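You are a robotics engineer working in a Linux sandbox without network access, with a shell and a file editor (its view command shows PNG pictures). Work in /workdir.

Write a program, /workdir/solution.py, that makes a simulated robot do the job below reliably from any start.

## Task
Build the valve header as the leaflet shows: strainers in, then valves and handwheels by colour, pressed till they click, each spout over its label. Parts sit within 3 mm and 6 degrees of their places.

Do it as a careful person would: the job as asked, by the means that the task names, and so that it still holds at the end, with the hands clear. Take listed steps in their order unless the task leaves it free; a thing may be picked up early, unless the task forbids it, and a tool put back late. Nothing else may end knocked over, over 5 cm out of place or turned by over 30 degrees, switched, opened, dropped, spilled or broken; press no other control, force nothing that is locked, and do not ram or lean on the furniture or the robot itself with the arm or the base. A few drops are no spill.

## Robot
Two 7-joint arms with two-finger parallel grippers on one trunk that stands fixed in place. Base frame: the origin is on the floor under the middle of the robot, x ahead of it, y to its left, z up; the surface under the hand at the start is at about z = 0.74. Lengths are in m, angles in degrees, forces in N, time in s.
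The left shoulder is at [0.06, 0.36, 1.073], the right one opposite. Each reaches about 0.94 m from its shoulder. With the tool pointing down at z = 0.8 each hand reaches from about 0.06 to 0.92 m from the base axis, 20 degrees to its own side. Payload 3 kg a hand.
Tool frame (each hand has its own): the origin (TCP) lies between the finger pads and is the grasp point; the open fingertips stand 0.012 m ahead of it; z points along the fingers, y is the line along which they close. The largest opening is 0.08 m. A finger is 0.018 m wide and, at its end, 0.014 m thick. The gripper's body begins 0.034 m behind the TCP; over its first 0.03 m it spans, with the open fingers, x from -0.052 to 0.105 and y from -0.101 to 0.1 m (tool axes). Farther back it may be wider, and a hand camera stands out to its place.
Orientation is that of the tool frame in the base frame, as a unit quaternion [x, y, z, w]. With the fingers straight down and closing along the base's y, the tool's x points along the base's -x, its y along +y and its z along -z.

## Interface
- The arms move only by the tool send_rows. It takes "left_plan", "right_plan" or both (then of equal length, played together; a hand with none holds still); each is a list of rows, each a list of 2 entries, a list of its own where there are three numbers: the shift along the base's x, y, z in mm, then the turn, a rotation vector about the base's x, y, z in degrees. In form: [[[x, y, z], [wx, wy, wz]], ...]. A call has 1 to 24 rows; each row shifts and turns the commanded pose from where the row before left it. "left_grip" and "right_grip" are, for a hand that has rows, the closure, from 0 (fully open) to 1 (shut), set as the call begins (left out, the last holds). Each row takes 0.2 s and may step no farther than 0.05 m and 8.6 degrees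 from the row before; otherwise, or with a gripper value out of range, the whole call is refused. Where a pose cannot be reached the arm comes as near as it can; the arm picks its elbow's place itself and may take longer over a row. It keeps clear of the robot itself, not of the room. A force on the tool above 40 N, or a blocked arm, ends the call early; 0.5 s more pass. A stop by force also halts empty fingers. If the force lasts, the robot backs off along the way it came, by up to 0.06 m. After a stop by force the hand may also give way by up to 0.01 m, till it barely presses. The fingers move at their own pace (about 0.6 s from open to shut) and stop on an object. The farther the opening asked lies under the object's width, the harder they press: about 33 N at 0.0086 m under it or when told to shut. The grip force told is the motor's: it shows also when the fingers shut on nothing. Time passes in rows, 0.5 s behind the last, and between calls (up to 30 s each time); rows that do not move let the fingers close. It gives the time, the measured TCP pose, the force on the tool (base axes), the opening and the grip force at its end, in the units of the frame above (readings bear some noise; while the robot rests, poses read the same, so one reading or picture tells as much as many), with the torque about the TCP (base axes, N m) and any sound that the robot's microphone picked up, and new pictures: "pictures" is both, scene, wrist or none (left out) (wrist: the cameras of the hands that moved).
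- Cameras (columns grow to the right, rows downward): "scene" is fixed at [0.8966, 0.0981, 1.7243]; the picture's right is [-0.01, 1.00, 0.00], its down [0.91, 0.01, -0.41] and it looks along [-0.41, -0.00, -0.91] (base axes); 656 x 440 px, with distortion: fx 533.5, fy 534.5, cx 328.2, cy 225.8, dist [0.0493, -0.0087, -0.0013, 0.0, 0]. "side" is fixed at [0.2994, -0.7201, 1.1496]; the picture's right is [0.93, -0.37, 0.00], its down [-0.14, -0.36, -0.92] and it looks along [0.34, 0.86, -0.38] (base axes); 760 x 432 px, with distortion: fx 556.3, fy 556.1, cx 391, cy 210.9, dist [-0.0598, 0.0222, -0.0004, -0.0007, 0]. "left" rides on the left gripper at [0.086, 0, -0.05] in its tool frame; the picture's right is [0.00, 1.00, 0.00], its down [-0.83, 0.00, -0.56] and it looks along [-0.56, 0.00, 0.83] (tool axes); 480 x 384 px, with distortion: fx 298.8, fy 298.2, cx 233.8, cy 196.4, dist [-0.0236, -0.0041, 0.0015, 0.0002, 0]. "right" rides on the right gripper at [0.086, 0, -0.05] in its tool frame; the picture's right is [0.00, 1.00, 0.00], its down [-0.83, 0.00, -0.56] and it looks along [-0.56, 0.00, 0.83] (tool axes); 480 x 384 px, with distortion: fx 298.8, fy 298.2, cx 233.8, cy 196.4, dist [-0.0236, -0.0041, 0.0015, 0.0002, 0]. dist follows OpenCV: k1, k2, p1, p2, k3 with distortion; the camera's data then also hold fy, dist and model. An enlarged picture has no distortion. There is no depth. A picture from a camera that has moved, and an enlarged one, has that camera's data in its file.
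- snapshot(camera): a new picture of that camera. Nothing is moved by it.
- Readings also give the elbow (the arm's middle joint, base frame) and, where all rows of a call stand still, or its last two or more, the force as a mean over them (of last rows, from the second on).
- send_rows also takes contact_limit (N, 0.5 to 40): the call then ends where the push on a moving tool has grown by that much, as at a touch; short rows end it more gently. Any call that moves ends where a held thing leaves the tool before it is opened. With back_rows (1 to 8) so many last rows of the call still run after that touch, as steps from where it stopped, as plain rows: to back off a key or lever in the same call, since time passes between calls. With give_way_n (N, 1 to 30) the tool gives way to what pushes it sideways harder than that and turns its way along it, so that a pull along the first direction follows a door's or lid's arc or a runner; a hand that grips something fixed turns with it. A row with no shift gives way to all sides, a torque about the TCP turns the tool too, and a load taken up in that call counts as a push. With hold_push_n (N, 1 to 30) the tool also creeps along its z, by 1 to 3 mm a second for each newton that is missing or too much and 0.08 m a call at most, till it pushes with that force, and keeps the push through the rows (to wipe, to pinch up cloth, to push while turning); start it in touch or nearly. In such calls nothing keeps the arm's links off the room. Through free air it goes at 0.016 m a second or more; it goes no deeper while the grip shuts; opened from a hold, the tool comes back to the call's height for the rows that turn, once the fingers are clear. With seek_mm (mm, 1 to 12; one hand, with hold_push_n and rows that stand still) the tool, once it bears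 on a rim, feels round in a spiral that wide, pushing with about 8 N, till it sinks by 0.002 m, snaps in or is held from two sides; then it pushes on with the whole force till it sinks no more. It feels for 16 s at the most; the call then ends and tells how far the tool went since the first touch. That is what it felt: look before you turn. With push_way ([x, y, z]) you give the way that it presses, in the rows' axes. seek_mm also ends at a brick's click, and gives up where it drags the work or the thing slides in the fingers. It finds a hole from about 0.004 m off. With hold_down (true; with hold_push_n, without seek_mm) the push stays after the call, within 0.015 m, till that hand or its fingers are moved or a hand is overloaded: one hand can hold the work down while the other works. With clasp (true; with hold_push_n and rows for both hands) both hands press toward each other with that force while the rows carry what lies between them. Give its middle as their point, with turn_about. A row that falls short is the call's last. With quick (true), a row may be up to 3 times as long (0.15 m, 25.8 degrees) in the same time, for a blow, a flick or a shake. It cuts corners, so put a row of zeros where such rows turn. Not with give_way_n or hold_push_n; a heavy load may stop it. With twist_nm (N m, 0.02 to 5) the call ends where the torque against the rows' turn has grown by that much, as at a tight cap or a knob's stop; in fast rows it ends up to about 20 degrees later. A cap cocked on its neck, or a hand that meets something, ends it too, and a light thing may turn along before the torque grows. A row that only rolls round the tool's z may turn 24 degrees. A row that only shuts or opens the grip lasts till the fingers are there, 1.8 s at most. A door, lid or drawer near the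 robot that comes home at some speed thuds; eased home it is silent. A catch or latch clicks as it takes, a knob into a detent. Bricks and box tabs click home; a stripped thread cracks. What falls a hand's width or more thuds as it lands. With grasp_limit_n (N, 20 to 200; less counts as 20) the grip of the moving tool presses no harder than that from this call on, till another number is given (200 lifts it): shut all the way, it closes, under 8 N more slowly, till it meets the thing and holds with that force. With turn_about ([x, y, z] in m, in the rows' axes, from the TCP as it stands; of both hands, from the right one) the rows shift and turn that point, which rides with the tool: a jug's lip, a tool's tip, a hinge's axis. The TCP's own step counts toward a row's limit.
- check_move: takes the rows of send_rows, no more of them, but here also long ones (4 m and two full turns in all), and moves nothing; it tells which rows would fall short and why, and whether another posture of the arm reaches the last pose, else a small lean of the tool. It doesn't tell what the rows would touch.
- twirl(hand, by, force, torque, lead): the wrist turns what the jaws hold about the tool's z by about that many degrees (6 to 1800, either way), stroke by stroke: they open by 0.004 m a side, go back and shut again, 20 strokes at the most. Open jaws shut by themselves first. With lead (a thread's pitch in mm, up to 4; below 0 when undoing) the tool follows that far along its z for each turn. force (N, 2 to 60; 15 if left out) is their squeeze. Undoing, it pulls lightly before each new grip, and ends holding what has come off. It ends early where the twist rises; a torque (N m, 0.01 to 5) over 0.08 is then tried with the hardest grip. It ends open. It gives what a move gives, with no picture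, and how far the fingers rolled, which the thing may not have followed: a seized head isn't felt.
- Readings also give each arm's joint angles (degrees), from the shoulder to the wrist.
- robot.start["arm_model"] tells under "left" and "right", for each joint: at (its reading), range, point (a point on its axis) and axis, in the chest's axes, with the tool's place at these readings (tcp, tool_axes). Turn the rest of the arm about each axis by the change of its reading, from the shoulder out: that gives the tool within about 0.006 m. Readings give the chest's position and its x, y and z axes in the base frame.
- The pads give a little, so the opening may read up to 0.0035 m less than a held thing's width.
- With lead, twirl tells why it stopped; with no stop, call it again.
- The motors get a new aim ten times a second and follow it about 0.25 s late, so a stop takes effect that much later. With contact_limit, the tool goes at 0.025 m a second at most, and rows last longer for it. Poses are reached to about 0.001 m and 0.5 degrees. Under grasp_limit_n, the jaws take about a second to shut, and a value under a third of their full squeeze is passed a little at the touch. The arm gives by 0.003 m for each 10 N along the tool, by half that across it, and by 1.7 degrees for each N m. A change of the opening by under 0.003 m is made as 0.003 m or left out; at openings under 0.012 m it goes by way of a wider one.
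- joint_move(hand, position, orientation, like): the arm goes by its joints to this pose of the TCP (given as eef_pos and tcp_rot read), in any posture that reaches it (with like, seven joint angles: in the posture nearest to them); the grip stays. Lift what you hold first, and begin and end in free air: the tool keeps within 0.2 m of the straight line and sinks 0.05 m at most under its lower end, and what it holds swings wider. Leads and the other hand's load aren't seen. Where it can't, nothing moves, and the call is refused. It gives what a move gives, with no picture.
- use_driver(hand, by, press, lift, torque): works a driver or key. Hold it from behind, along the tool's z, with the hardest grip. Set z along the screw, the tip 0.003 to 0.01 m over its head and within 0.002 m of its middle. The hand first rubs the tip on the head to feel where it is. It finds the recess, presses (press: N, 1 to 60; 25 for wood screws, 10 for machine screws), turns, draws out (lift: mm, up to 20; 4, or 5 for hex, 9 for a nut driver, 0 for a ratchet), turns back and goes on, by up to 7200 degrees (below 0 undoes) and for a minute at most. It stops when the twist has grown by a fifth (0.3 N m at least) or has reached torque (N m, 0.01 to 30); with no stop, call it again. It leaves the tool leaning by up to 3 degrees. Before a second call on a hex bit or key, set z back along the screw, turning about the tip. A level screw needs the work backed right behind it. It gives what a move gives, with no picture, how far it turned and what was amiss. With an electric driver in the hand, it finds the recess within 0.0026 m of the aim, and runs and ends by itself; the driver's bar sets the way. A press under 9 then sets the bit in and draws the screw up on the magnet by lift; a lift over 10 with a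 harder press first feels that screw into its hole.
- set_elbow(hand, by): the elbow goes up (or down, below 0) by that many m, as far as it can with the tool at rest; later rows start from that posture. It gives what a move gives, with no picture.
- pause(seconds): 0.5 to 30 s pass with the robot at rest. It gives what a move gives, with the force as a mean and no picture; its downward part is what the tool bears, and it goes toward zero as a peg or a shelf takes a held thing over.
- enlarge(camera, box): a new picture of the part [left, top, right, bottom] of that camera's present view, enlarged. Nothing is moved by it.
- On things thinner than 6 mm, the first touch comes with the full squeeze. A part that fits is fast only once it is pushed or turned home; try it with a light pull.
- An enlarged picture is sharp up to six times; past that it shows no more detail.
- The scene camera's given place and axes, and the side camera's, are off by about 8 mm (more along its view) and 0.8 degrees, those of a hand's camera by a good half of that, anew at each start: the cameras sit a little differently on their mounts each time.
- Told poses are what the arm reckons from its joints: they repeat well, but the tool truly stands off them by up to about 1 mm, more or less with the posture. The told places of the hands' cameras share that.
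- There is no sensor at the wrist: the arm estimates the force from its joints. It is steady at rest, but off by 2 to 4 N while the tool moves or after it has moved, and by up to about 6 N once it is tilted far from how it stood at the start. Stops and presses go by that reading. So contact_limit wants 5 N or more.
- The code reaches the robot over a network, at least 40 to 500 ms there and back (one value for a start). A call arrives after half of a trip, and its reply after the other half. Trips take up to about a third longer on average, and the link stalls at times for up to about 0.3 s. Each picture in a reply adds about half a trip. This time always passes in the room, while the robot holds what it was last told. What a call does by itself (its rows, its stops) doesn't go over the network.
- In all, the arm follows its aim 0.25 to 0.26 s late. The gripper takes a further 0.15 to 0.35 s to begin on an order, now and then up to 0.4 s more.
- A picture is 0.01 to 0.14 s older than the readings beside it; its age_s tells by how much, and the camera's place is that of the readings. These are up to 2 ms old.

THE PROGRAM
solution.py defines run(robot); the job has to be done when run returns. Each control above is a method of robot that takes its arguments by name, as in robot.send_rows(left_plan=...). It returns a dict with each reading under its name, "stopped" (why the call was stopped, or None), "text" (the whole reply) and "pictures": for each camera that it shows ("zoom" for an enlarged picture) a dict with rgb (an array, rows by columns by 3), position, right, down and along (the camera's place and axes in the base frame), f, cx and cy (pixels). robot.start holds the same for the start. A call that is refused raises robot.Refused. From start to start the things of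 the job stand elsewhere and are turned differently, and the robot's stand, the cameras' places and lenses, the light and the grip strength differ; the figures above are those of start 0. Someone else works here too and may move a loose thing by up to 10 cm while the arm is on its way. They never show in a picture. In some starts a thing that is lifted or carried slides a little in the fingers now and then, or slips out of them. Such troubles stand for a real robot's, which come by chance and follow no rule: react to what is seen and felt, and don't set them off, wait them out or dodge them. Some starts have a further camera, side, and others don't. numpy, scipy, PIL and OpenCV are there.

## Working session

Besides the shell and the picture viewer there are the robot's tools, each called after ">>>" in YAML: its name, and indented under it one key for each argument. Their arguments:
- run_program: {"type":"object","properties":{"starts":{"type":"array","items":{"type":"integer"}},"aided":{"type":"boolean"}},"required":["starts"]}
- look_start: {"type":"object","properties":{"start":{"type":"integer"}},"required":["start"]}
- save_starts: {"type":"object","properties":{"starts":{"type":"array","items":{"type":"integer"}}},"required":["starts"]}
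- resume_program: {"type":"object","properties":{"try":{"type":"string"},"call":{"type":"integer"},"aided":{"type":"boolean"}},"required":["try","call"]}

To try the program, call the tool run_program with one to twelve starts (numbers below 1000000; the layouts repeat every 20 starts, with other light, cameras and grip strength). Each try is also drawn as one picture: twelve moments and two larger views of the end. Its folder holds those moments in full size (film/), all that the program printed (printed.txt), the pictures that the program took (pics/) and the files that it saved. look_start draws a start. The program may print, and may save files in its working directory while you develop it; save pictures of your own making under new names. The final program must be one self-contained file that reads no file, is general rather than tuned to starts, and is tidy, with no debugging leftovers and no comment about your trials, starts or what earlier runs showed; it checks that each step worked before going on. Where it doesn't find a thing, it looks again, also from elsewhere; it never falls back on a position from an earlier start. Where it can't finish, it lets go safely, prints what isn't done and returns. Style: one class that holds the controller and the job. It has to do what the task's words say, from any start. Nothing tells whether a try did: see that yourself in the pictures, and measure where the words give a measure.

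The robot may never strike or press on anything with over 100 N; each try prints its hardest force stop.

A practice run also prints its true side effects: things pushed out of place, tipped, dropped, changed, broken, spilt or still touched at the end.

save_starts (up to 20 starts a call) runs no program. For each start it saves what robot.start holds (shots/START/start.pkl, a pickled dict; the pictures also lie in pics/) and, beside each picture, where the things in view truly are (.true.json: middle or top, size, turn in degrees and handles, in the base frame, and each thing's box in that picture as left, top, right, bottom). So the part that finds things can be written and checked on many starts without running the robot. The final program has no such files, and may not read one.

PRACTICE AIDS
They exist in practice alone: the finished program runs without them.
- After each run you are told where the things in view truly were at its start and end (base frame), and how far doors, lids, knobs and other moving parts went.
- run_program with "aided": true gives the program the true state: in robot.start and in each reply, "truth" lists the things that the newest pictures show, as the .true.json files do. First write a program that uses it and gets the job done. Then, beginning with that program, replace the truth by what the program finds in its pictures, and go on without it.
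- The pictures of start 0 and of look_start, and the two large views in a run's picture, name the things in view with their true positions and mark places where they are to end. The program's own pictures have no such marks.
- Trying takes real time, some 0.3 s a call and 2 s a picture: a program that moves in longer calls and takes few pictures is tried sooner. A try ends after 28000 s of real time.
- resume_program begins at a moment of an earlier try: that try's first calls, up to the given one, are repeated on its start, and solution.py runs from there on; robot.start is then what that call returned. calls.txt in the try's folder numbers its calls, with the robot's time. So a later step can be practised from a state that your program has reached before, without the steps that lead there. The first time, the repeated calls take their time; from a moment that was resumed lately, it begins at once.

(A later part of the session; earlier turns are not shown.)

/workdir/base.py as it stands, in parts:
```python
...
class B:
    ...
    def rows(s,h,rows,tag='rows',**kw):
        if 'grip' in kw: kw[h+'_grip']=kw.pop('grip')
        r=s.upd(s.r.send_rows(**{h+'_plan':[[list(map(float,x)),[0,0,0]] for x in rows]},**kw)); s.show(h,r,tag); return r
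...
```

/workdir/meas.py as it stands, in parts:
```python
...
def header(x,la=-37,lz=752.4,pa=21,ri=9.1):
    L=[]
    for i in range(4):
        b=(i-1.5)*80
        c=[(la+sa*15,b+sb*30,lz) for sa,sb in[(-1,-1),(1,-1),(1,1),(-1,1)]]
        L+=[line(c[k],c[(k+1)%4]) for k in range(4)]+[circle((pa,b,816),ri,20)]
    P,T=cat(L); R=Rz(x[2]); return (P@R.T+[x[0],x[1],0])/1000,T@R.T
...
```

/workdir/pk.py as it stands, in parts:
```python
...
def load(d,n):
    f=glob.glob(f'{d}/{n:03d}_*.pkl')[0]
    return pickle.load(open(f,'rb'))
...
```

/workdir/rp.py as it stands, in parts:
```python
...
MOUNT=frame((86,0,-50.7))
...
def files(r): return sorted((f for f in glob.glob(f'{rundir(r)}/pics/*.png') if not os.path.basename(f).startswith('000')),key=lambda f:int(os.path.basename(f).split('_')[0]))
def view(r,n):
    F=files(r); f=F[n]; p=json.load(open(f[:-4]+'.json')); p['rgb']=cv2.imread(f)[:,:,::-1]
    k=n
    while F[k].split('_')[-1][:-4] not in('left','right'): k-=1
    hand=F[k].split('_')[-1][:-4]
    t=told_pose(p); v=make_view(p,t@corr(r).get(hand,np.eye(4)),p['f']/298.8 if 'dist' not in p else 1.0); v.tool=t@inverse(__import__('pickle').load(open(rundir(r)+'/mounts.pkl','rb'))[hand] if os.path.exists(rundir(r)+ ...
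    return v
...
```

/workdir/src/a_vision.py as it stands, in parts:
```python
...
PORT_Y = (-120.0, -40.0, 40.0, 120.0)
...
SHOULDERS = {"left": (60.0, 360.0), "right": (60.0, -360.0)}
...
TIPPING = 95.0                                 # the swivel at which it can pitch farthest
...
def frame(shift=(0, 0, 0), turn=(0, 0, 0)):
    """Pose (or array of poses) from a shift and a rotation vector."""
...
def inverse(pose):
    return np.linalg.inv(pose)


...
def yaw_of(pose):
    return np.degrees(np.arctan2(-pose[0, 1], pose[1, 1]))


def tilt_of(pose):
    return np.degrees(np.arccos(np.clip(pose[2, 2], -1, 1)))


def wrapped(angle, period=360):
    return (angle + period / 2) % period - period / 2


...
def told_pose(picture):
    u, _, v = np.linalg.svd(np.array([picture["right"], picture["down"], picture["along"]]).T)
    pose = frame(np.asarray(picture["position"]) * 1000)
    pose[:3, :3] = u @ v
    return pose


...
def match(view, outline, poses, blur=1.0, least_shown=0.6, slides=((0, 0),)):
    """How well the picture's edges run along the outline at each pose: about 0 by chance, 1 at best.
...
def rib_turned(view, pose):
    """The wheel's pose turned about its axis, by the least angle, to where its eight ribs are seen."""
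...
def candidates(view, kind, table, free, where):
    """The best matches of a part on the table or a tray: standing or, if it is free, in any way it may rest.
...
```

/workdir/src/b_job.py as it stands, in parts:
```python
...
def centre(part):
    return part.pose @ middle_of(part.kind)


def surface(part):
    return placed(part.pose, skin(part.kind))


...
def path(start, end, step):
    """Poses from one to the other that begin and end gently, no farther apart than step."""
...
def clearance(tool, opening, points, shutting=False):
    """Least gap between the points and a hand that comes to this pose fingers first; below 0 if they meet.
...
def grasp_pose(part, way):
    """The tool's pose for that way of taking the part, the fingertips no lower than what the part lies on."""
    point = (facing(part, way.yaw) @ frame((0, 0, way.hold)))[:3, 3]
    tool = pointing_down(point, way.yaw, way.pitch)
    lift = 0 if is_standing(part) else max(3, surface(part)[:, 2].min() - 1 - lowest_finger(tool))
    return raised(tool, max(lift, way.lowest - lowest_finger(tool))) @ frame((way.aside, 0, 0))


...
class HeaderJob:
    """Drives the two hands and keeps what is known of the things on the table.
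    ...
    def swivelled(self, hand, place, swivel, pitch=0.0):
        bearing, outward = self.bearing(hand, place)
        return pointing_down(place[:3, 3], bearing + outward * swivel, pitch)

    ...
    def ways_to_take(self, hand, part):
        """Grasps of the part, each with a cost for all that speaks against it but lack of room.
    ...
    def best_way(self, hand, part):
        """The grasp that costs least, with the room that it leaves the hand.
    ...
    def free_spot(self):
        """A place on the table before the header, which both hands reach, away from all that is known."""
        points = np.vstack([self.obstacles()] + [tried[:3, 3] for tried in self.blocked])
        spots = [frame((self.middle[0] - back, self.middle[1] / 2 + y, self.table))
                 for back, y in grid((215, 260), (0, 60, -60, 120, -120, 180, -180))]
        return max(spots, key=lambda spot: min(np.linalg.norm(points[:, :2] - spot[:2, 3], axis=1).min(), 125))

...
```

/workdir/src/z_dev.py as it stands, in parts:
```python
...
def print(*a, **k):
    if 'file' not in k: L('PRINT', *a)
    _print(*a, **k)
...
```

>>> run_program:
  starts: [104,105,106,107,108,109]

```text
start 104: the program ran to its end; ended at 1592 s after 823 calls; force stops 0; side effects: none; picture: runs/038_start104/film.png
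truly, at the start (base frame, m): copper header middle [0.709, -0.011, 0.778], turned -94.0 degrees; mesh strainer middle [0.781, -0.256, 0.764], turned -90.0 degrees; mesh strainer middle [0.781, -0.302, 0.764], turned -90.0 degrees; mesh strainer middle [0.781, -0.348, 0.764], turned -90.0 degrees; mesh strainer middle [0.781, -0.394, 0.764], turned -90.0 degrees; red push-fit valve middle [0.762, 0.235, 0.781], turned -90.0 degrees; red handwheel middle [0.723, -0.28, 0.753], turned -90.0 degrees; blue push-fit valve middle [0.672, 0.335, 0.781], turned -90.0 degrees; blue handwheel middle [0.657, -0.37, 0.753], turned -90.0 degrees; yellow push-fit valve middle [0.762, 0.335, 0.781], turned -90.0 degrees; yellow handwheel middle [0.723, -0.37, 0.753], turned -90.0 degrees; green push-fit valve middle [0.672, 0.235, 0.781], turned -90.0 degrees; green handwheel middle [0.657, -0.28, 0.753], turned -90.0 degrees; valve tray middle [0.715, 0.285, 0.747], turned -90.0 degrees; handwheel tray middle [0.715, -0.325, 0.747], turned -90.0 degrees
truly, at the end (base frame, m): copper header middle [0.709, -0.011, 0.778], turned -94.0 degrees; mesh strainer middle [0.72, -0.132, 0.809], turned -89.0 degrees; mesh strainer middle [0.726, -0.053, 0.809], turned -94.0 degrees; mesh strainer middle [0.732, 0.028, 0.809], turned -93.0 degrees; mesh strainer middle [0.738, 0.107, 0.809], turned 117.0 degrees; red push-fit valve middle [0.729, 0.108, 0.825], turned -94.0 degrees; red handwheel middle [0.737, 0.107, 0.858], turned -93.0 degrees; blue push-fit valve middle [0.724, 0.028, 0.825], turned -94.0 degrees; blue handwheel middle [0.732, 0.027, 0.858], turned -94.0 degrees; yellow push-fit valve middle [0.718, -0.052, 0.825], turned -94.0 degrees; yellow handwheel middle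 [0.726, -0.052, 0.858], turned -93.0 degrees; green push-fit valve middle [0.712, -0.131, 0.825], turned -94.0 degrees; green handwheel middle [0.72, -0.132, 0.858], turned -89.0 degrees
strainer 4: the strainer slipped out of the left hand
The header is built.

start 105: the program ran to its end; ended at 1052 s after 603 calls; force stops 0; side effects: none; picture: runs/038_start105/film.png
truly, at the start (base frame, m): copper header middle [0.668, 0.022, 0.778], turned -91.0 degrees; mesh strainer middle [0.731, -0.206, 0.764], turned -90.0 degrees; mesh strainer middle [0.731, -0.252, 0.764], turned -90.0 degrees; mesh strainer middle [0.731, -0.298, 0.764], turned -90.0 degrees; mesh strainer middle [0.731, -0.344, 0.764], turned -90.0 degrees; red push-fit valve middle [0.712, 0.285, 0.781], turned -90.0 degrees; red handwheel middle [0.673, -0.23, 0.753], turned -90.0 degrees; blue push-fit valve middle [0.622, 0.385, 0.781], turned -90.0 degrees; blue handwheel middle [0.607, -0.32, 0.753], turned -90.0 degrees; yellow push-fit valve middle [0.712, 0.385, 0.781], turned -90.0 degrees; yellow handwheel middle [0.673, -0.32, 0.753], turned -90.0 degrees; green push-fit valve middle [0.622, 0.285, 0.781], turned -90.0 degrees; green handwheel middle [0.607, -0.23, 0.753], turned -90.0 degrees; handwheel tray middle [0.665, -0.275, 0.747], turned -90.0 degrees; valve tray middle [0.665, 0.335, 0.747], turned -90.0 degrees; header leaflet middle [0.888, 0.007, 0.873], turned -91.0 degrees
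truly, at the end (base frame, m): copper header middle [0.668, 0.022, 0.778], turned -91.0 degrees; mesh strainer middle [0.686, -0.098, 0.809], turned -91.0 degrees; mesh strainer middle [0.688, -0.019, 0.809], turned -89.0 degrees; mesh strainer middle [0.689, 0.061, 0.809], turned -85.0 degrees; mesh strainer middle [0.69, 0.141, 0.809], turned -99.0 degrees; red push-fit valve middle [0.683, 0.142, 0.825], turned -91.0 degrees; red handwheel middle [0.691, 0.142, 0.858], turned -91.0 degrees; blue push-fit valve middle [0.681, 0.062, 0.825], turned -91.0 degrees; blue handwheel middle [0.689, 0.062, 0.858], turned -92.0 degrees; yellow push-fit valve middle [0.68, -0.018, 0.825], turned -91.0 degrees; yellow handwheel middle [0.688, -0.018, 0.858], turned -92.0 degrees; green push-fit valve middle [0.678, -0.098, 0.825], turned -91.0 degrees; green handwheel middle [0.686, -0.098, 0.858], turned -91.0 degrees; valve tray middle [0.665, 0.335, 0.747], turned -90.0 degrees
The header is built.

start 106: the program ran to its end; ended at 1033 s after 583 calls; force stops 0; side effects: none; picture: runs/038_start106/film.png
truly, at the start (base frame, m): copper header middle [0.614, 0.136, 0.778], turned -92.0 degrees; mesh strainer middle [0.681, -0.106, 0.764], turned -90.0 degrees; mesh strainer middle [0.681, -0.152, 0.764], turned -90.0 degrees; mesh strainer middle [0.681, -0.198, 0.764], turned -90.0 degrees; mesh strainer middle [0.681, -0.244, 0.764], turned -90.0 degrees; red push-fit valve middle [0.662, 0.385, 0.781], turned -90.0 degrees; red handwheel middle [0.623, -0.13, 0.753], turned -90.0 degrees; blue push-fit valve middle [0.572, 0.485, 0.781], turned -90.0 degrees; blue handwheel middle [0.557, -0.22, 0.753], turned -90.0 degrees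; yellow push-fit valve middle [0.662, 0.485, 0.781], turned -90.0 degrees; yellow handwheel middle [0.623, -0.22, 0.753], turned -90.0 degrees; green push-fit valve middle [0.572, 0.385, 0.781], turned -90.0 degrees; green handwheel middle [0.557, -0.13, 0.753], turned -90.0 degrees; handwheel tray middle [0.615, -0.175, 0.747], turned -90.0 degrees; valve tray middle [0.615, 0.435, 0.747], turned -90.0 degrees; header leaflet middle [0.843, 0.162, 0.873], turned -91.0 degrees
truly, at the end (base frame, m): copper header middle [0.614, 0.136, 0.778], turned -92.0 degrees; mesh strainer middle [0.63, 0.015, 0.809], turned -92.0 degrees; mesh strainer middle [0.633, 0.095, 0.809], turned -92.0 degrees; mesh strainer middle [0.636, 0.176, 0.809], turned -90.0 degrees; mesh strainer middle [0.638, 0.255, 0.809], turned -86.0 degrees; red push-fit valve middle [0.63, 0.256, 0.825], turned -92.0 degrees; red handwheel middle [0.638, 0.256, 0.858], turned -91.0 degrees; blue push-fit valve middle [0.627, 0.176, 0.825], turned -92.0 degrees; blue handwheel middle [0.635, 0.176, 0.858], turned -91.0 degrees; yellow push-fit valve middle [0.625, 0.096, 0.825], turned -92.0 degrees; yellow handwheel middle [0.633, 0.096, 0.858], turned -92.0 degrees; green push-fit valve middle [0.622, 0.016, 0.825], turned -92.0 degrees; green handwheel middle [0.63, 0.016, 0.858], turned -92.0 degrees; valve tray middle [0.615, 0.435, 0.747], turned -90.0 degrees
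The header is built.

start 107: the program ran to its end; ended at 906 s after 582 calls; force stops 0; side effects: none; picture: runs/038_start107/film.png
truly, at the start (base frame, m): copper header middle [0.658, 0.025, 0.778], turned -90.0 degrees; mesh strainer middle [0.731, -0.206, 0.764], turned -90.0 degrees; mesh strainer middle [0.731, -0.252, 0.764], turned -90.0 degrees; mesh strainer middle [0.731, -0.298, 0.764], turned -90.0 degrees; mesh strainer middle [0.731, -0.344, 0.764], turned -90.0 degrees; red push-fit valve middle [0.712, 0.285, 0.781], turned -90.0 degrees; red handwheel middle [0.673, -0.23, 0.753], turned -90.0 degrees; blue push-fit valve middle [0.622, 0.385, 0.781], turned -90.0 degrees; blue handwheel middle [0.607, -0.32, 0.753], turned -90.0 degrees; yellow push-fit valve middle [0.712, 0.385, 0.781], turned -90.0 degrees; yellow handwheel middle [0.673, -0.32, 0.753], turned -90.0 degrees; green push-fit valve middle [0.622, 0.285, 0.781], turned -90.0 degrees; green handwheel middle [0.607, -0.23, 0.753], turned -90.0 degrees; handwheel tray middle [0.665, -0.275, 0.747], turned -90.0 degrees; header leaflet middle [0.883, 0.005, 0.873], turned -91.0 degrees; valve tray middle [0.665, 0.335, 0.747], turned -90.0 degrees
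truly, at the end (base frame, m): copper header middle [0.658, 0.025, 0.778], turned -90.0 degrees; mesh strainer middle [0.678, -0.095, 0.809], turned -91.0 degrees; mesh strainer middle [0.678, -0.016, 0.809], turned -90.0 degrees; mesh strainer middle [0.678, 0.064, 0.809], turned -90.0 degrees; mesh strainer middle [0.679, 0.145, 0.809], turned -90.0 degrees; red push-fit valve middle [0.671, 0.145, 0.825], turned -90.0 degrees; red handwheel middle [0.679, 0.145, 0.858], turned -91.0 degrees; blue push-fit valve middle [0.67, 0.065, 0.825], turned -90.0 degrees; blue handwheel middle [0.678, 0.065, 0.858], turned -91.0 degrees; yellow push-fit valve middle [0.67, -0.015, 0.825], turned -90.0 degrees; yellow handwheel middle [0.678, -0.015, 0.858], turned -91.0 degrees; green push-fit valve middle [0.67, -0.095, 0.825], turned -90.0 degrees; green handwheel middle [0.678, -0.095, 0.858], turned -90.0 degrees; valve tray middle [0.665, 0.334, 0.747], turned -90.0 degrees
The header is built.

start 108: the program ran to its end; ended at 1416 s after 793 calls; force stops 0; side effects: none; picture: runs/038_start108/film.png
truly, at the start (base frame, m): copper header middle [0.659, 0.025, 0.778], turned -95.0 degrees; mesh strainer middle [0.721, -0.198, 0.764], turned -84.0 degrees; mesh strainer middle [0.725, -0.244, 0.764], turned -84.0 degrees; mesh strainer middle [0.73, -0.29, 0.764], turned -84.0 degrees; mesh strainer middle [0.735, -0.335, 0.764], turned -84.0 degrees; red push-fit valve middle [0.712, 0.285, 0.781], turned -90.0 degrees; red handwheel middle [0.665, -0.228, 0.753], turned -84.0 degrees; blue push-fit valve middle [0.622, 0.385, 0.781], turned -90.0 degrees; blue handwheel middle [0.609, -0.324, 0.753], turned -84.0 degrees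; yellow push-fit valve middle [0.712, 0.385, 0.781], turned -90.0 degrees; yellow handwheel middle [0.675, -0.317, 0.753], turned -84.0 degrees; green push-fit valve middle [0.622, 0.285, 0.781], turned -90.0 degrees; green handwheel middle [0.6, -0.234, 0.753], turned -84.0 degrees; handwheel tray middle [0.662, -0.273, 0.747], turned -84.0 degrees; valve tray middle [0.665, 0.335, 0.747], turned -90.0 degrees
truly, at the end (base frame, m): copper header middle [0.659, 0.025, 0.778], turned -95.0 degrees; mesh strainer middle [0.669, -0.095, 0.809], turned -96.0 degrees; mesh strainer middle [0.676, -0.016, 0.809], turned -87.0 degrees; mesh strainer middle [0.683, 0.064, 0.809], turned -97.0 degrees; mesh strainer middle [0.689, 0.143, 0.809], turned -89.0 degrees; red push-fit valve middle [0.682, 0.144, 0.825], turned -95.0 degrees; red handwheel middle [0.69, 0.143, 0.858], turned -95.0 degrees; blue push-fit valve middle [0.675, 0.064, 0.825], turned -95.0 degrees; blue handwheel middle [0.683, 0.064, 0.858], turned -95.0 degrees; yellow push-fit valve middle [0.668, -0.015, 0.825], turned -95.0 degrees; yellow handwheel middle [0.676, -0.016, 0.858], turned -94.0 degrees; green push-fit valve middle [0.661, -0.095, 0.825], turned -95.0 degrees; green handwheel middle [0.669, -0.096, 0.858], turned -94.0 degrees; valve tray middle [0.665, 0.334, 0.747], turned -90.0 degrees
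valve 3: the valve slipped out of the left hand
The header is built.

start 109: the program ran to its end; ended at 879 s after 543 calls; force stops 0; side effects: none; picture: runs/038_start109/film.png
truly, at the start (base frame, m): copper header middle [0.621, -0.01, 0.778], turned -85.0 degrees; mesh strainer middle [0.681, -0.256, 0.764], turned -90.0 degrees; mesh strainer middle [0.681, -0.302, 0.764], turned -90.0 degrees; mesh strainer middle [0.681, -0.348, 0.764], turned -90.0 degrees; mesh strainer middle [0.681, -0.394, 0.764], turned -90.0 degrees; red push-fit valve middle [0.662, 0.235, 0.781], turned -90.0 degrees; red handwheel middle [0.623, -0.28, 0.753], turned -90.0 degrees; blue push-fit valve middle [0.572, 0.335, 0.781], turned -90.0 degrees; blue handwheel middle [0.557, -0.37, 0.753], turned -90.0 degrees; yellow push-fit valve middle [0.662, 0.335, 0.781], turned -90.0 degrees; yellow handwheel middle [0.623, -0.37, 0.753], turned -90.0 degrees; green push-fit valve middle [0.572, 0.235, 0.781], turned -90.0 degrees; green handwheel middle [0.557, -0.28, 0.753], turned -90.0 degrees; handwheel tray middle [0.615, -0.325, 0.747], turned -90.0 degrees; valve tray middle [0.615, 0.285, 0.747], turned -90.0 degrees; header leaflet middle [0.824, -0.052, 0.873], turned -90.0 degrees
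truly, at the end (base frame, m): copper header middle [0.621, -0.01, 0.778], turned -85.0 degrees; mesh strainer middle [0.652, -0.127, 0.809], turned -85.0 degrees; mesh strainer middle [0.645, -0.048, 0.809], turned -85.0 degrees; mesh strainer middle [0.638, 0.032, 0.809], turned -85.0 degrees; mesh strainer middle [0.63, 0.112, 0.809], turned -76.0 degrees; red push-fit valve middle [0.623, 0.111, 0.825], turned -85.0 degrees; red handwheel middle [0.631, 0.111, 0.858], turned -85.0 degrees; blue push-fit valve middle [0.63, 0.031, 0.825], turned -85.0 degrees; blue handwheel middle [0.638, 0.032, 0.858], turned -85.0 degrees; yellow push-fit valve middle [0.637, -0.049, 0.825], turned -85.0 degrees; yellow handwheel middle [0.645, -0.048, 0.858], turned -85.0 degrees; green push-fit valve middle [0.644, -0.128, 0.825], turned -85.0 degrees; green handwheel middle [0.652, -0.128, 0.858], turned -84.0 degrees; handwheel tray middle [0.615, -0.325, 0.747], turned -90.0 degrees; valve tray middle [0.615, 0.285, 0.747], turned -90.0 degrees
The header is built.
```

```bash
cd /workdir; ls runs/038_start104/pics/*.png | wc -l; python3 - <<'EOF'
from rp import *
F=files('38_104'); print(len(F))
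for n,f in list(enumerate(F))[-46:-20]:
    p=json.load(open(f[:-4]+'.json')); print(n,os.path.basename(f),np.round(np.array(p['position'])*1000),round(p['f']))
EOF
```

```text
252
248
202 642_right.png [ 634. -125.  960.] 299
203 643_zoom.png [ 634. -125.  960.] 816
204 645_right.png [ 634. -126.  930.] 299
205 646_zoom.png [ 634. -126.  930.] 816
206 664_right.png [ 634. -125.  960.] 299
207 665_zoom.png [ 634. -125.  960.] 1003
208 680_right.png [ 634. -125.  939.] 299
209 681_zoom.png [ 634. -125.  939.] 928
210 683_right.png [ 637. -369.  904.] 299
211 687_right.png [ 637. -370.  830.] 299
212 694_right.png [639. -47. 959.] 299
213 695_zoom.png [639. -47. 959.] 822
214 697_right.png [639. -48. 929.] 299
215 698_zoom.png [639. -48. 929.] 822
216 715_right.png [639. -48. 960.] 299
217 716_zoom.png [639. -48. 960.] 1012
218 731_right.png [640. -45. 939.] 299
219 732_zoom.png [640. -45. 939.] 921
220 736_right.png [ 571. -370.  904.] 299
221 740_right.png [ 571. -369.  830.] 299
222 746_right.png [427.  -7. 959.] 299
223 747_zoom.png [427.  -7. 959.] 822
224 758_left.png [427.  -7. 906.] 299
225 763_left.png [427.  -7. 827.] 299
226 769_left.png [646.  35. 960.] 299
227 770_zoom.png [646.  35. 960.] 892
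```

```bash
cd /workdir && python3 - <<'EOF'
import rp
from rp import *
F=files('38_104')
for n in range(196,203):
    p=json.load(open(F[n][:-4]+'.json')); print(n,os.path.basename(F[n]),np.round(np.array(p['position'])*1000),round(yaw_of(told_pose(p)@inverse(MOUNT)),1))
for n in (204,206,208,212,214,216):
    p=json.load(open(F[n][:-4]+'.json')); print(n,round(yaw_of(told_pose(p)@inverse(MOUNT)),1))
EOF
python3 rp.py 38_104 "[203,205,207,209,215,217]" 3
```

```text
196 596_left.png [651. 113. 928.] -4.0
197 597_zoom.png [651. 113. 928.] -4.0
198 627_left.png [651. 114. 927.] -4.0
199 628_zoom.png [650. 114. 927.] -4.0
200 632_right.png [ 571. -280.  904.] 0.3
201 636_right.png [ 571. -279.  831.] -0.1
202 642_right.png [ 634. -125.  960.] -4.2
204 -3.7
206 -4.2
208 -4.2
212 -3.7
214 -2.7
216 -2.7
```

View /workdir/tmp/a.jpg

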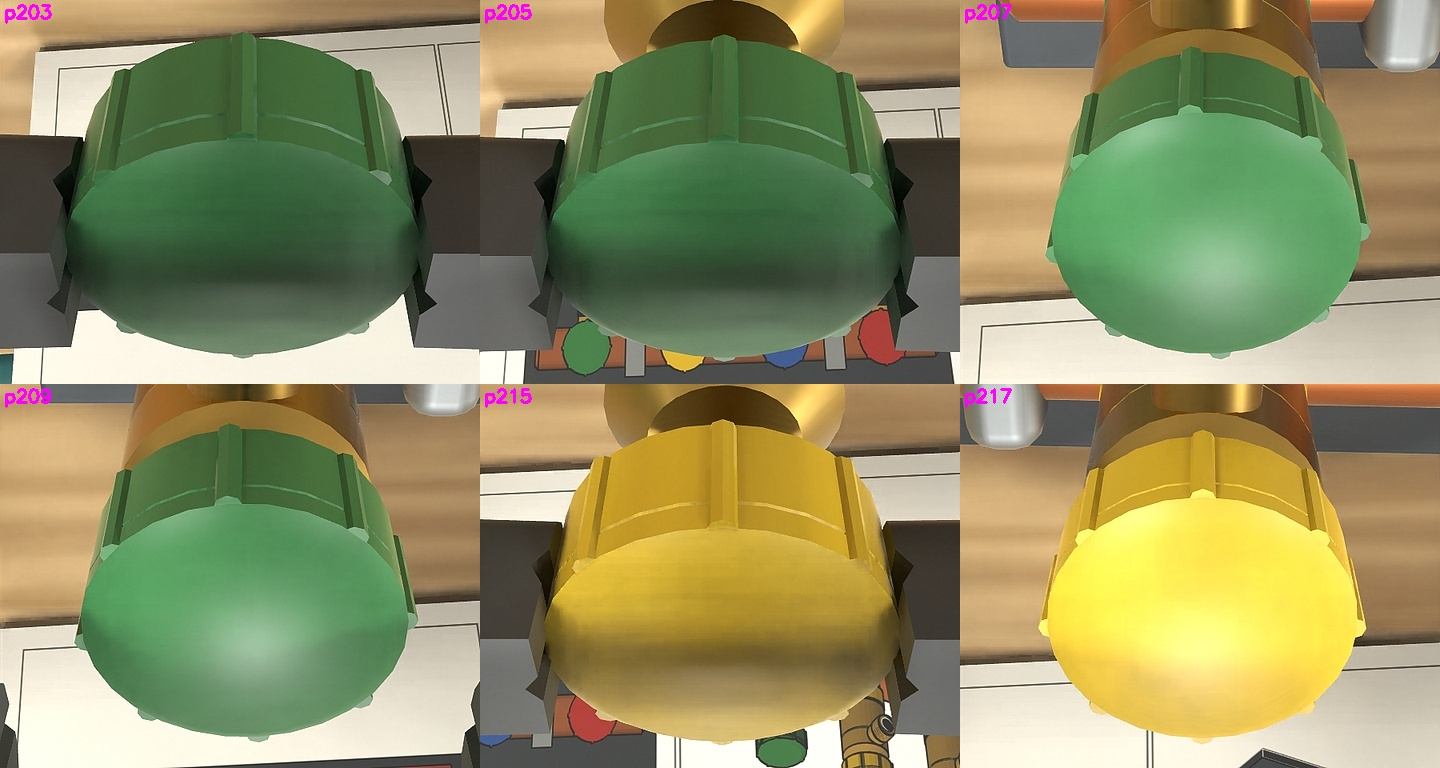

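```bash
cd /workdir && cat > tmp/t_rib.py <<'EOF'
from rp import *
import collections
res=[]
for d in sorted(glob.glob('runs/02[67]_*')+glob.glob('runs/03[456]_*')):
    r=os.path.basename(d); r=f"{int(r[:3])}_{r.split('start')[1]}"; H=None; last=None; out=[]
    for l in open(d+'/log.txt'):
        if '  header True' in l:
            w=l.split('header True ')[1].split(); H=frame(list(map(float,w[:3])),list(map(float,w[4:7])))
        if 'MOUNTED wheel' in l:
            n=int(re.match(r'\[\d+ p(\d+)',l)[1]); w=l.split('MOUNTED wheel ')[1].split(); k=int(w[0])
            port=frame((H@frame((0,PORT_Y[k],0)))[:3,3],(0,0,yaw_of(H)))
            pose=port@frame(list(map(float,w[2:5])),list(map(float,w[6:9])))
            t=wrapped(yaw_of(inverse(port)@rib_turned(view(r,n),pose)),45)
            out.append(f"{'|' if k!=last else ''}{t:.1f}"); 
            if k!=last: res.append(t)
            last=k
    print(r,' '.join(out))
res=np.array(res); print(len(res),res.mean(),res.std(),np.sort(abs(res))[-6:])
EOF
PYTHONPATH=$PYTHONPATH:. python3 tmp/t_rib.py
```

```text
26_40 |1.3 |1.8 |-0.1 |-0.3
26_41 |-0.4 |-0.2 |-0.5 |-0.7
26_42 |0.6 |1.6 |-0.3 |-1.7
26_43 |-0.4 |-1.3 |0.1 |0.4
26_45 |2.4 |-1.4 |4.1 -0.6 |0.1
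26_46 |1.8 |-0.2 |-0.3 |-0.6
26_47 |0.4 |0.9 |-0.4 |0.5
26_53 |0.9 |-1.7 |1.2 |-1.1
26_58 |-2.5 |-2.1 |-3.0 |-0.3
26_59 |-12.5 -3.1 |-3.8 |-0.2 |-0.2
27_48 |1.7 2.5 |0.7 0.2 |0.3 1.4 |-0.1 -2.3
27_49 |1.6 -0.7 |-0.2 0.3 |3.2 3.1 |-0.5 -0.4
27_51 |-1.0 -2.2 |1.6 0.2 |-2.9 -2.9 |0.7 1.1
27_54 |-0.1 -0.3 |-1.6 -1.9 |1.0 1.1 |-0.4 0.1
27_62 |0.7 -0.1 |-0.7 -0.1 |1.0 -1.6 |-1.1 -1.1
27_79 |2.0 0.9 |0.1 -0.6 |-1.3 -0.7 |1.7 0.9
34_100 |-1.0 -1.8 |-0.1 -0.1 |-0.0 0.0 |0.8 -0.6
34_101 |2.0 0.3 |2.1 1.2 |0.2 -0.2
34_102 |1.5 0.8 |-0.7 0.9 |-0.2 -1.0 |-0.9 -1.5
34_103 |-2.9 -1.8 |0.1 -0.6 |0.1 -2.5 |-1.4 -2.8
35_101 |2.6 1.9 |0.7 -0.2 |0.0 0.2 |0.0 0.0
35_12 |0.1 -0.2 |4.7 3.2 |-0.1 0.1 |0.2 1.0
35_17 |0.4 -0.3 |0.7 0.6 |0.8 0.9 |0.6 -0.6
35_5 
36_14 |-2.0 -1.0 |-0.5 -0.6 |-0.9 -1.5 |-0.8 -1.0
36_5 |1.1 1.4 |0.8 0.4 |-0.9 -0.9 |-0.7 -2.1
99 -0.053227886696254265 1.875581949919683 [ 3.05  3.2   3.8   4.11  4.71 12.47]
```

```bash
cd /workdir && python3 - <<'EOF'
from rp import *
for r in ('38_104','38_108'):
    F=files(r); print(r); rows=[]
    for n,f in enumerate(F):
        b=os.path.basename(f)
        if 'zoom' in b: rows[-1][-1]+=1; continue
        p=json.load(open(f[:-4]+'.json')); T=told_pose(p)@inverse(MOUNT)
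        rows.append([n,b[4],*np.round(T[:3,3]).astype(int).tolist(),round(yaw_of(T)),0])
    lo,hi=(18,92) if r=='38_104' else (40,95)
    print(' ; '.join(f'p{a[0]}{a[1]} {a[2]},{a[3]},{a[4]} y{a[5]} z{a[6]}' for a in rows[lo:hi]))
EOF
```

```text
38_104
p33r 780,-348,802 y0 z0 ; p34r 513,-6,881 y1 z1 ; p36l 514,-7,855 y0 z1 ; p38l 513,-6,798 y0 z0 ; p39l 731,28,887 y-4 z1 ; p41l 731,27,857 y-4 z1 ; p43l 732,28,874 y-4 z1 ; p45r 781,-393,855 y0 z0 ; p46r 780,-393,801 y0 z0 ; p47r 514,-6,882 y1 z1 ; p49l 514,-6,855 y0 z1 ; p51l 513,-6,799 y0 z0 ; p52l 694,107,924 y0 z11 ; p64l 728,47,915 y0 z3 ; p68l 728,168,916 y0 z8 ; p77l 598,47,915 y0 z4 ; p82l 599,167,915 y0 z7 ; p90r 729,-72,914 y0 z10 ; p101l 668,-47,855 y0 z7 ; p109r 627,-46,923 y0 z8 ; p118r 598,-72,914 y0 z6 ; p125r 598,-192,914 y0 z9 ; p135r 468,-72,914 y0 z7 ; p143l 479,87,855 y-102 z1 ; p145l 479,96,779 y-106 z1 ; p147l 514,-7,879 y-134 z1 ; p149l 520,0,855 y0 z3 ; p153l 511,-6,798 y0 z0 ; p154l 736,107,886 y-4 z1 ; p156l 736,107,857 y-4 z1 ; p158l 736,106,875 y-4 z1 ; p160l 681,235,855 y0 z0 ; p161l 679,235,835 y0 z0 ; p162l 514,-6,896 y-2 z1 ; p164r 513,-5,854 y-2 z0 ; p165r 514,-5,829 y-2 z0 ; p166r 719,-130,908 y-5 z1 ; p168r 719,-131,877 y-5 z1 ; p170r 720,-132,877 y-5 z1 ; p172l 772,337,856 y0 z0 ; p173l 769,335,835 y0 z0 ; p174l 513,-6,928 y-2 z1 ; p176r 513,-6,854 y-2 z0 ; p177r 514,-6,830 y-2 z0 ; p178r 726,-51,908 y-4 z1 ; p180r 726,-51,878 y-4 z1 ; p182r 726,-51,877 y-5 z1 ; p184l 680,336,855 y-2 z0 ; p185l 679,335,836 y0 z0 ; p186l 732,27,910 y-4 z1 ; p188l 731,27,879 y-5 z1 ; p190l 731,27,879 y-4 z1 ; p192l 770,234,855 y0 z0 ; p193l 770,235,835 y0 z0 ; p194l 737,107,907 y-4 z1 ; p196l 737,107,877 y-4 z1 ; p198l 737,107,877 y-4 z1 ; p200r 657,-279,853 y0 z0 ; p201r 657,-279,780 y0 z0 ; p202r 719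,-131,909 y-4 z1 ; p204r 720,-132,879 y-4 z1 ; p206r 720,-132,908 y-4 z1 ; p208r 720,-132,888 y-4 z1 ; p210r 723,-369,853 y0 z0 ; p211r 723,-369,780 y0 z0 ; p212r 725,-52,909 y-4 z1 ; p214r 725,-52,879 y-3 z1 ; p216r 725,-52,909 y-3 z1 ; p218r 726,-52,888 y-4 z1 ; p220r 657,-370,854 y0 z0 ; p221r 657,-370,780 y0 z0 ; p222r 513,-6,908 y1 z1 ; p224l 513,-7,854 y0 z0 ; p225l 513,-7,776 y0 z0
38_108
p75l 674,-17,877 y-5 z1 ; p77l 629,385,854 y0 z0 ; p78l 628,383,835 y0 z0 ; p79l 589,383,925 y0 z4 ; p84l 669,384,855 y2 z1 ; p86l 669,385,815 y2 z1 ; p88l 464,11,931 y44 z1 ; p90r 465,11,854 y44 z1 ; p92r 464,9,811 y44 z1 ; p94r 465,11,931 y-42 z1 ; p96l 464,13,855 y-42 z1 ; p98l 463,12,811 y-42 z1 ; p100l 464,13,930 y44 z1 ; p102r 464,11,854 y44 z1 ; p104r 464,10,811 y44 z1 ; p106r 465,12,931 y-42 z1 ; p108l 464,12,854 y-42 z1 ; p110l 463,13,811 y-42 z1 ; p112l 463,12,932 y44 z1 ; p114r 465,11,855 y46 z1 ; p116r 466,11,811 y46 z1 ; p118r 464,11,930 y-42 z1 ; p120l 462,13,855 y-42 z6 ; p127r 472,-17,855 y134 z1 ; p129r 475,-18,807 y134 z1 ; p131r 465,11,928 y138 z1 ; p133l 461,14,854 y2 z0 ; p134l 460,15,829 y-6 z0 ; p135l 681,63,907 y-4 z1 ; p137l 680,63,877 y-4 z1 ; p139l 681,64,877 y-4 z1 ; p141l 720,282,854 y0 z1 ; p143l 719,284,835 y0 z0 ; p144l 689,142,907 y-5 z1 ; p146l 688,143,877 y-5 z1 ; p148l 688,143,877 y-5 z1 ; p150r 660,-282,924 y0 z0 ; p151r 600,-235,854 y0 z0 ; p152r 599,-236,781 y0 z0 ; p153r 668,-96,910 y-5 z1 ; p155r 669,-96,879 y-11 z1 ; p157r 669,-96,909 y-9 z1 ; p159r 669,-96,889 y-5 z1 ; p161r 675,-318,854 y0 z0 ; p162r 675,-318,780 y0 z0 ; p163r 677,-17,908 y-5 z1 ; p165r 677,-17,880 y-9 z1 ; p167r 677,-18,908 y-10 z1 ; p169r 676,-17,889 y-5 z1 ; p171r 609,-324,855 y0 z0 ; p172r 609,-325,781 y0 z0 ; p173r 682,63,908 y-5 z1 ; p175r 682,63,879 y-10 z1 ; p177r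 682,63,908 y-11 z1 ; p179r 683,63,888 y-5 z1
```

```bash
cd /workdir && python3 rp.py 38_108 "[86,88,92,94,98,100,104,106,118,120,129,131]" 4 360
```

```text
(no output)
```

View /workdir/tmp/a.jpg

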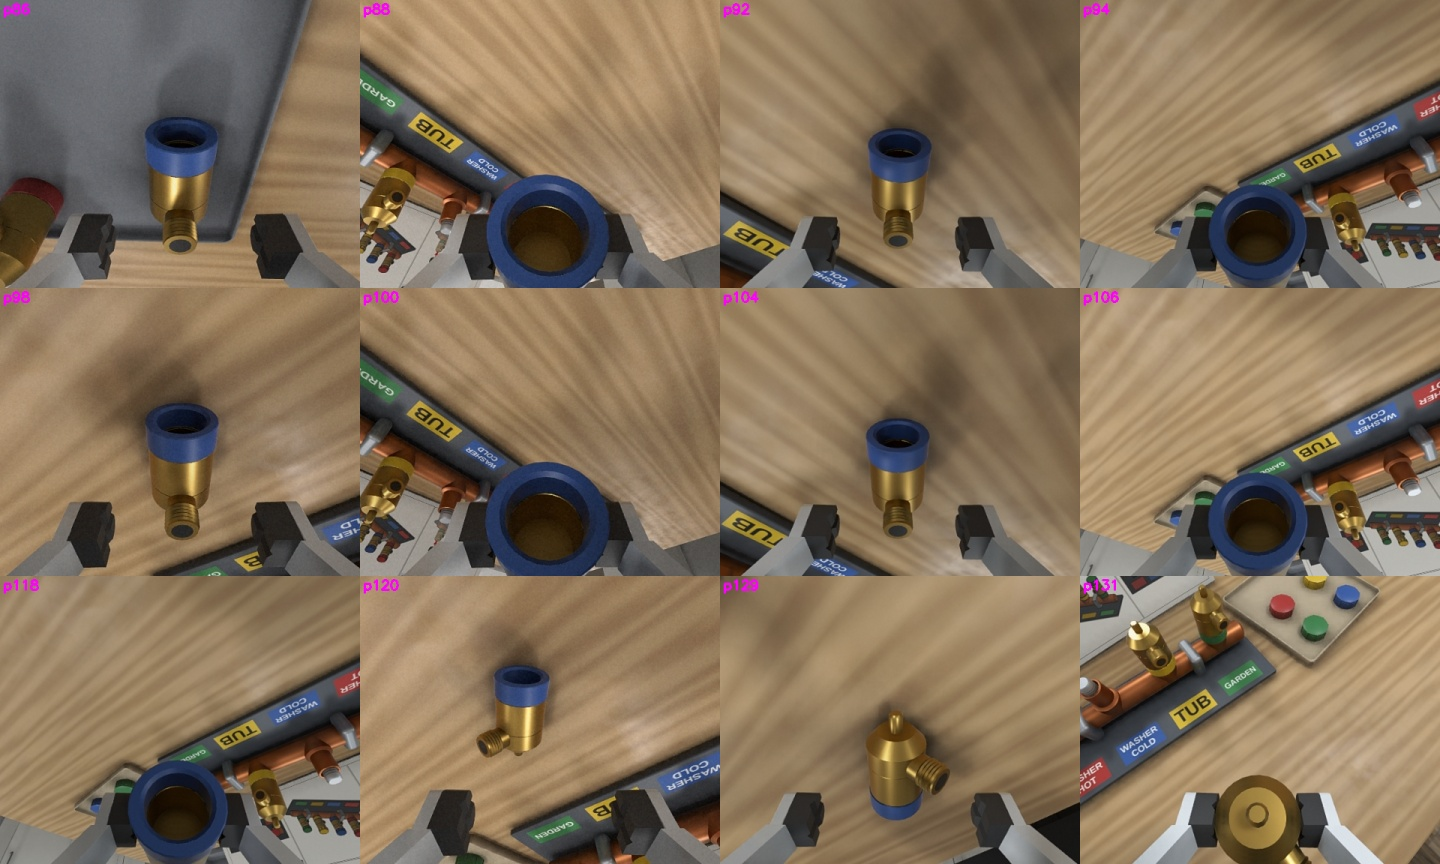

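```bash
cd /workdir && cat > tmp/t_loop.py <<'EOF'
from rp import *
def job():
    j=HeaderJob.__new__(HeaderJob)
    j.hands=[SimpleNamespace(name=n,held=None,misses=0) for n in SHOULDERS]
    j.table=740.; j.header=frame((679,24,740),(0,0,-5)); j.middle=j.header[:3,3].copy(); j.rims=np.zeros((0,3)); j.loose=[]; j.mounted={}; j.blocked=[]; j.turns=0
    return j
if __name__=='__main__':
  j=job()
  for roll in (0,10,20,30,45,60,90):
    h=j.hands[1]; spot=j.free_spot(); w=j.swivelled(h,spot,TIPPING)[:3,0]; head=np.degrees(np.arctan2(w[1],w[0]))
    pose=frame((*spot[:2,3],758.3),(0,0,head))@frame(turn=(0,90,0))@frame((0,0,-35),(0,0,roll))
    part=SimpleNamespace(kind='valve',pose=pose,colour='blue'); j.loose=[part]
    print('roll',roll,'spout z',-pose[2,0].round(2))
    for hand in j.hands:
        w=j.best_way(hand,part); print('  ',hand.name,{k:round(float(v),1) for k,v in vars(w).items()})
    for w in j.ways_to_take(h,part):
        if w.pitch==-28 and abs(wrapped(w.yaw-head-180))<1.1:
            print('      direct',w.hold,round(w.cost,1),'room',clearance(grasp_pose(part,w),w.opening,surface(part)).round(1))
EOF
PYTHONPATH=$PYTHONPATH:. python3 tmp/t_loop.py
```

```text
roll 0 spout z 1.0
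   left {'cost': 6.7, 'yaw': -42.0, 'pitch': -14.0, 'hold': 19.0, 'endwise': 0.0, 'width': 36.0, 'opening': 56.0, 'aside': 0.0, 'lowest': 0.0, 'room': 7.7}
   right {'cost': 4.0, 'yaw': 138.0, 'pitch': -28.0, 'hold': 45.0, 'endwise': 0.0, 'width': 36.0, 'opening': 56.0, 'aside': 0.0, 'lowest': 0.0, 'room': 3.1}Traceback (most recent call last):
  File "/workdir/tmp/t_loop.py", line 18, in <module>
    print('      direct',w.hold,round(w.cost,1),'room',clearance(grasp_pose(part,w),w.opening,surface(part)).round(1))
                                                                 ~~~~~~~~~~^^^^^^^^
  File "<string>", line 769, in grasp_pose
AttributeError: 'types.SimpleNamespace' object has no attribute 'lowest'
```

```bash
cd /workdir && sed -i 's/            print(.      direct/            w.lowest=w.aside=0; print('"'"'      direct/' tmp/t_loop.py && PYTHONPATH=$PYTHONPATH:. python3 tmp/t_loop.py | cut -c1-150; python3 - <<'EOF'
from rp import *
import rp
rp.corr=lambda r:{}
for n in (86,92,98,104,129):
    v=view('38_108',n); c=candidates(v,'valve',740,True,lambda p:np.ones(len(p),bool))[0]
    print(n,round(c.score,2),centre(c)[:3,3],round(tilt_of(c.pose)),'spout',-c.pose[:3,0],'axis',c.pose[:3,2])
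EOF
```

```text
roll 0 spout z 1.0
   left {'cost': 6.7, 'yaw': -42.0, 'pitch': -14.0, 'hold': 19.0, 'endwise': 0.0, 'width': 36.0, 'opening': 56.0, 'aside': 0.0, 'lowest': 0.0, 'room':
   right {'cost': 4.0, 'yaw': 138.0, 'pitch': -28.0, 'hold': 45.0, 'endwise': 0.0, 'width': 36.0, 'opening': 56.0, 'aside': 0.0, 'lowest': 0.0, 'room'
      direct 12 6.1 room -8.8
      direct 19 3.1 room -9.1
      direct 45 3.1 room 3.1
roll 10 spout z 0.98
   left {'cost': 6.4, 'yaw': -32.0, 'pitch': -14.0, 'hold': 19.0, 'endwise': 0.0, 'width': 36.0, 'opening': 56.0, 'aside': 0.0, 'lowest': 0.0, 'room':
   right {'cost': 4.7, 'yaw': 148.0, 'pitch': -28.0, 'hold': 45.0, 'endwise': 0.0, 'width': 36.0, 'opening': 59.8, 'aside': 0.0, 'lowest': 0.0, 'room'
      direct 12 6.5 room -9.2
      direct 19 3.5 room -8.8
      direct 45 3.9 room 3.4
roll 20 spout z 0.94
   left {'cost': 6.7, 'yaw': -42.0, 'pitch': -14.0, 'hold': 19.0, 'endwise': 0.0, 'width': 36.0, 'opening': 56.0, 'aside': 0.0, 'lowest': 0.0, 'room':
   right {'cost': 4.4, 'yaw': 138.0, 'pitch': -28.0, 'hold': 45.0, 'endwise': 0.0, 'width': 36.0, 'opening': 63.5, 'aside': 0.0, 'lowest': 0.0, 'room'
      direct 12 6.1 room -9.1
      direct 19 3.1 room -8.1
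      direct 45 3.8 room 4.1
roll 30 spout z 0.87
   left {'cost': 6.4, 'yaw': -32.0, 'pitch': -14.0, 'hold': 19.0, 'endwise': 0.0, 'width': 36.0, 'opening': 56.0, 'aside': 0.0, 'lowest': 0.0, 'room':
   right {'cost': 4.7, 'yaw': 148.0, 'pitch': -28.0, 'hold': 45.0, 'endwise': 0.0, 'width': 36.0, 'opening': 67.0, 'aside': 0.0, 'lowest': 0.0, 'room'
      direct 12 6.5 room -8.3
      direct 19 3.5 room -6.6
      direct 45 4.5 room 5.6
roll 45 spout z 0.71
   left {'cost': 6.7, 'yaw': -42.0, 'pitch': -14.0, 'hold': 19.0, 'endwise': 0.0, 'width': 36.0, 'opening': 56.0, 'aside': 0.0, 'lowest': 0.0, 'room':
   right {'cost': 4.7, 'yaw': 138.0, 'pitch': -28.0, 'hold': 45.0, 'endwise': 0.0, 'width': 36.0, 'opening': 71.6, 'aside': 0.0, 'lowest': 0.0, 'room'
      direct 12 6.1 room -6.3
      direct 19 3.1 room -3.0
      direct 45 4.5 room 5.4
roll 60 spout z 0.5
   left {'cost': 6.4, 'yaw': -32.0, 'pitch': -14.0, 'hold': 19.0, 'endwise': 0.0, 'width': 36.0, 'opening': 56.0, 'aside': 0.0, 'lowest': 0.0, 'room':
   right {'cost': 7.1, 'yaw': -32.0, 'pitch': -14.0, 'hold': 19.0, 'endwise': 0.0, 'width': 36.0, 'opening': 56.0, 'aside': 0.0, 'lowest': 0.0, 'room'
      direct 12 6.5 room -1.4
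      direct 19 3.5 room -1.6
roll 90 spout z 0.0
   left {'cost': 6.7, 'yaw': -44.0, 'pitch': 0.0, 'hold': 19.0, 'endwise': 0.0, 'width': 36.0, 'opening': 56.0, 'aside': 0.0, 'lowest': 0.0, 'room': 6
   right {'cost': 4.2, 'yaw': 136.0, 'pitch': -28.0, 'hold': 19.0, 'endwise': 0.0, 'width': 36.0, 'opening': 56.0, 'aside': 0.0, 'lowest': 0.0, 'room'
      direct 12 6.1 room 3.0
      direct 19 3.1 room 2.1
86 0.82 [675.26 387.34 769.12] 90 spout [0. 0. 1.] axis [ 1.    0.02 -0.  ]
92 0.62 [474.48  22.7  756.9 ] 88 spout [ 0.   -0.04  1.  ] axis [0.69 0.72 0.03]
98 0.41 [470.02   5.15 758.58] 91 spout [0.13 0.1  0.99] axis [ 0.68 -0.73 -0.01]
104 0.56 [474.71  25.84 757.47] 87 spout [ 0.06 -0.11  0.99] axis [0.67 0.74 0.05]
129 0.45 [454.39  -1.01 763.11] 114 spout [-0.66 -0.67 -0.34] axis [-0.54  0.74 -0.41]
```

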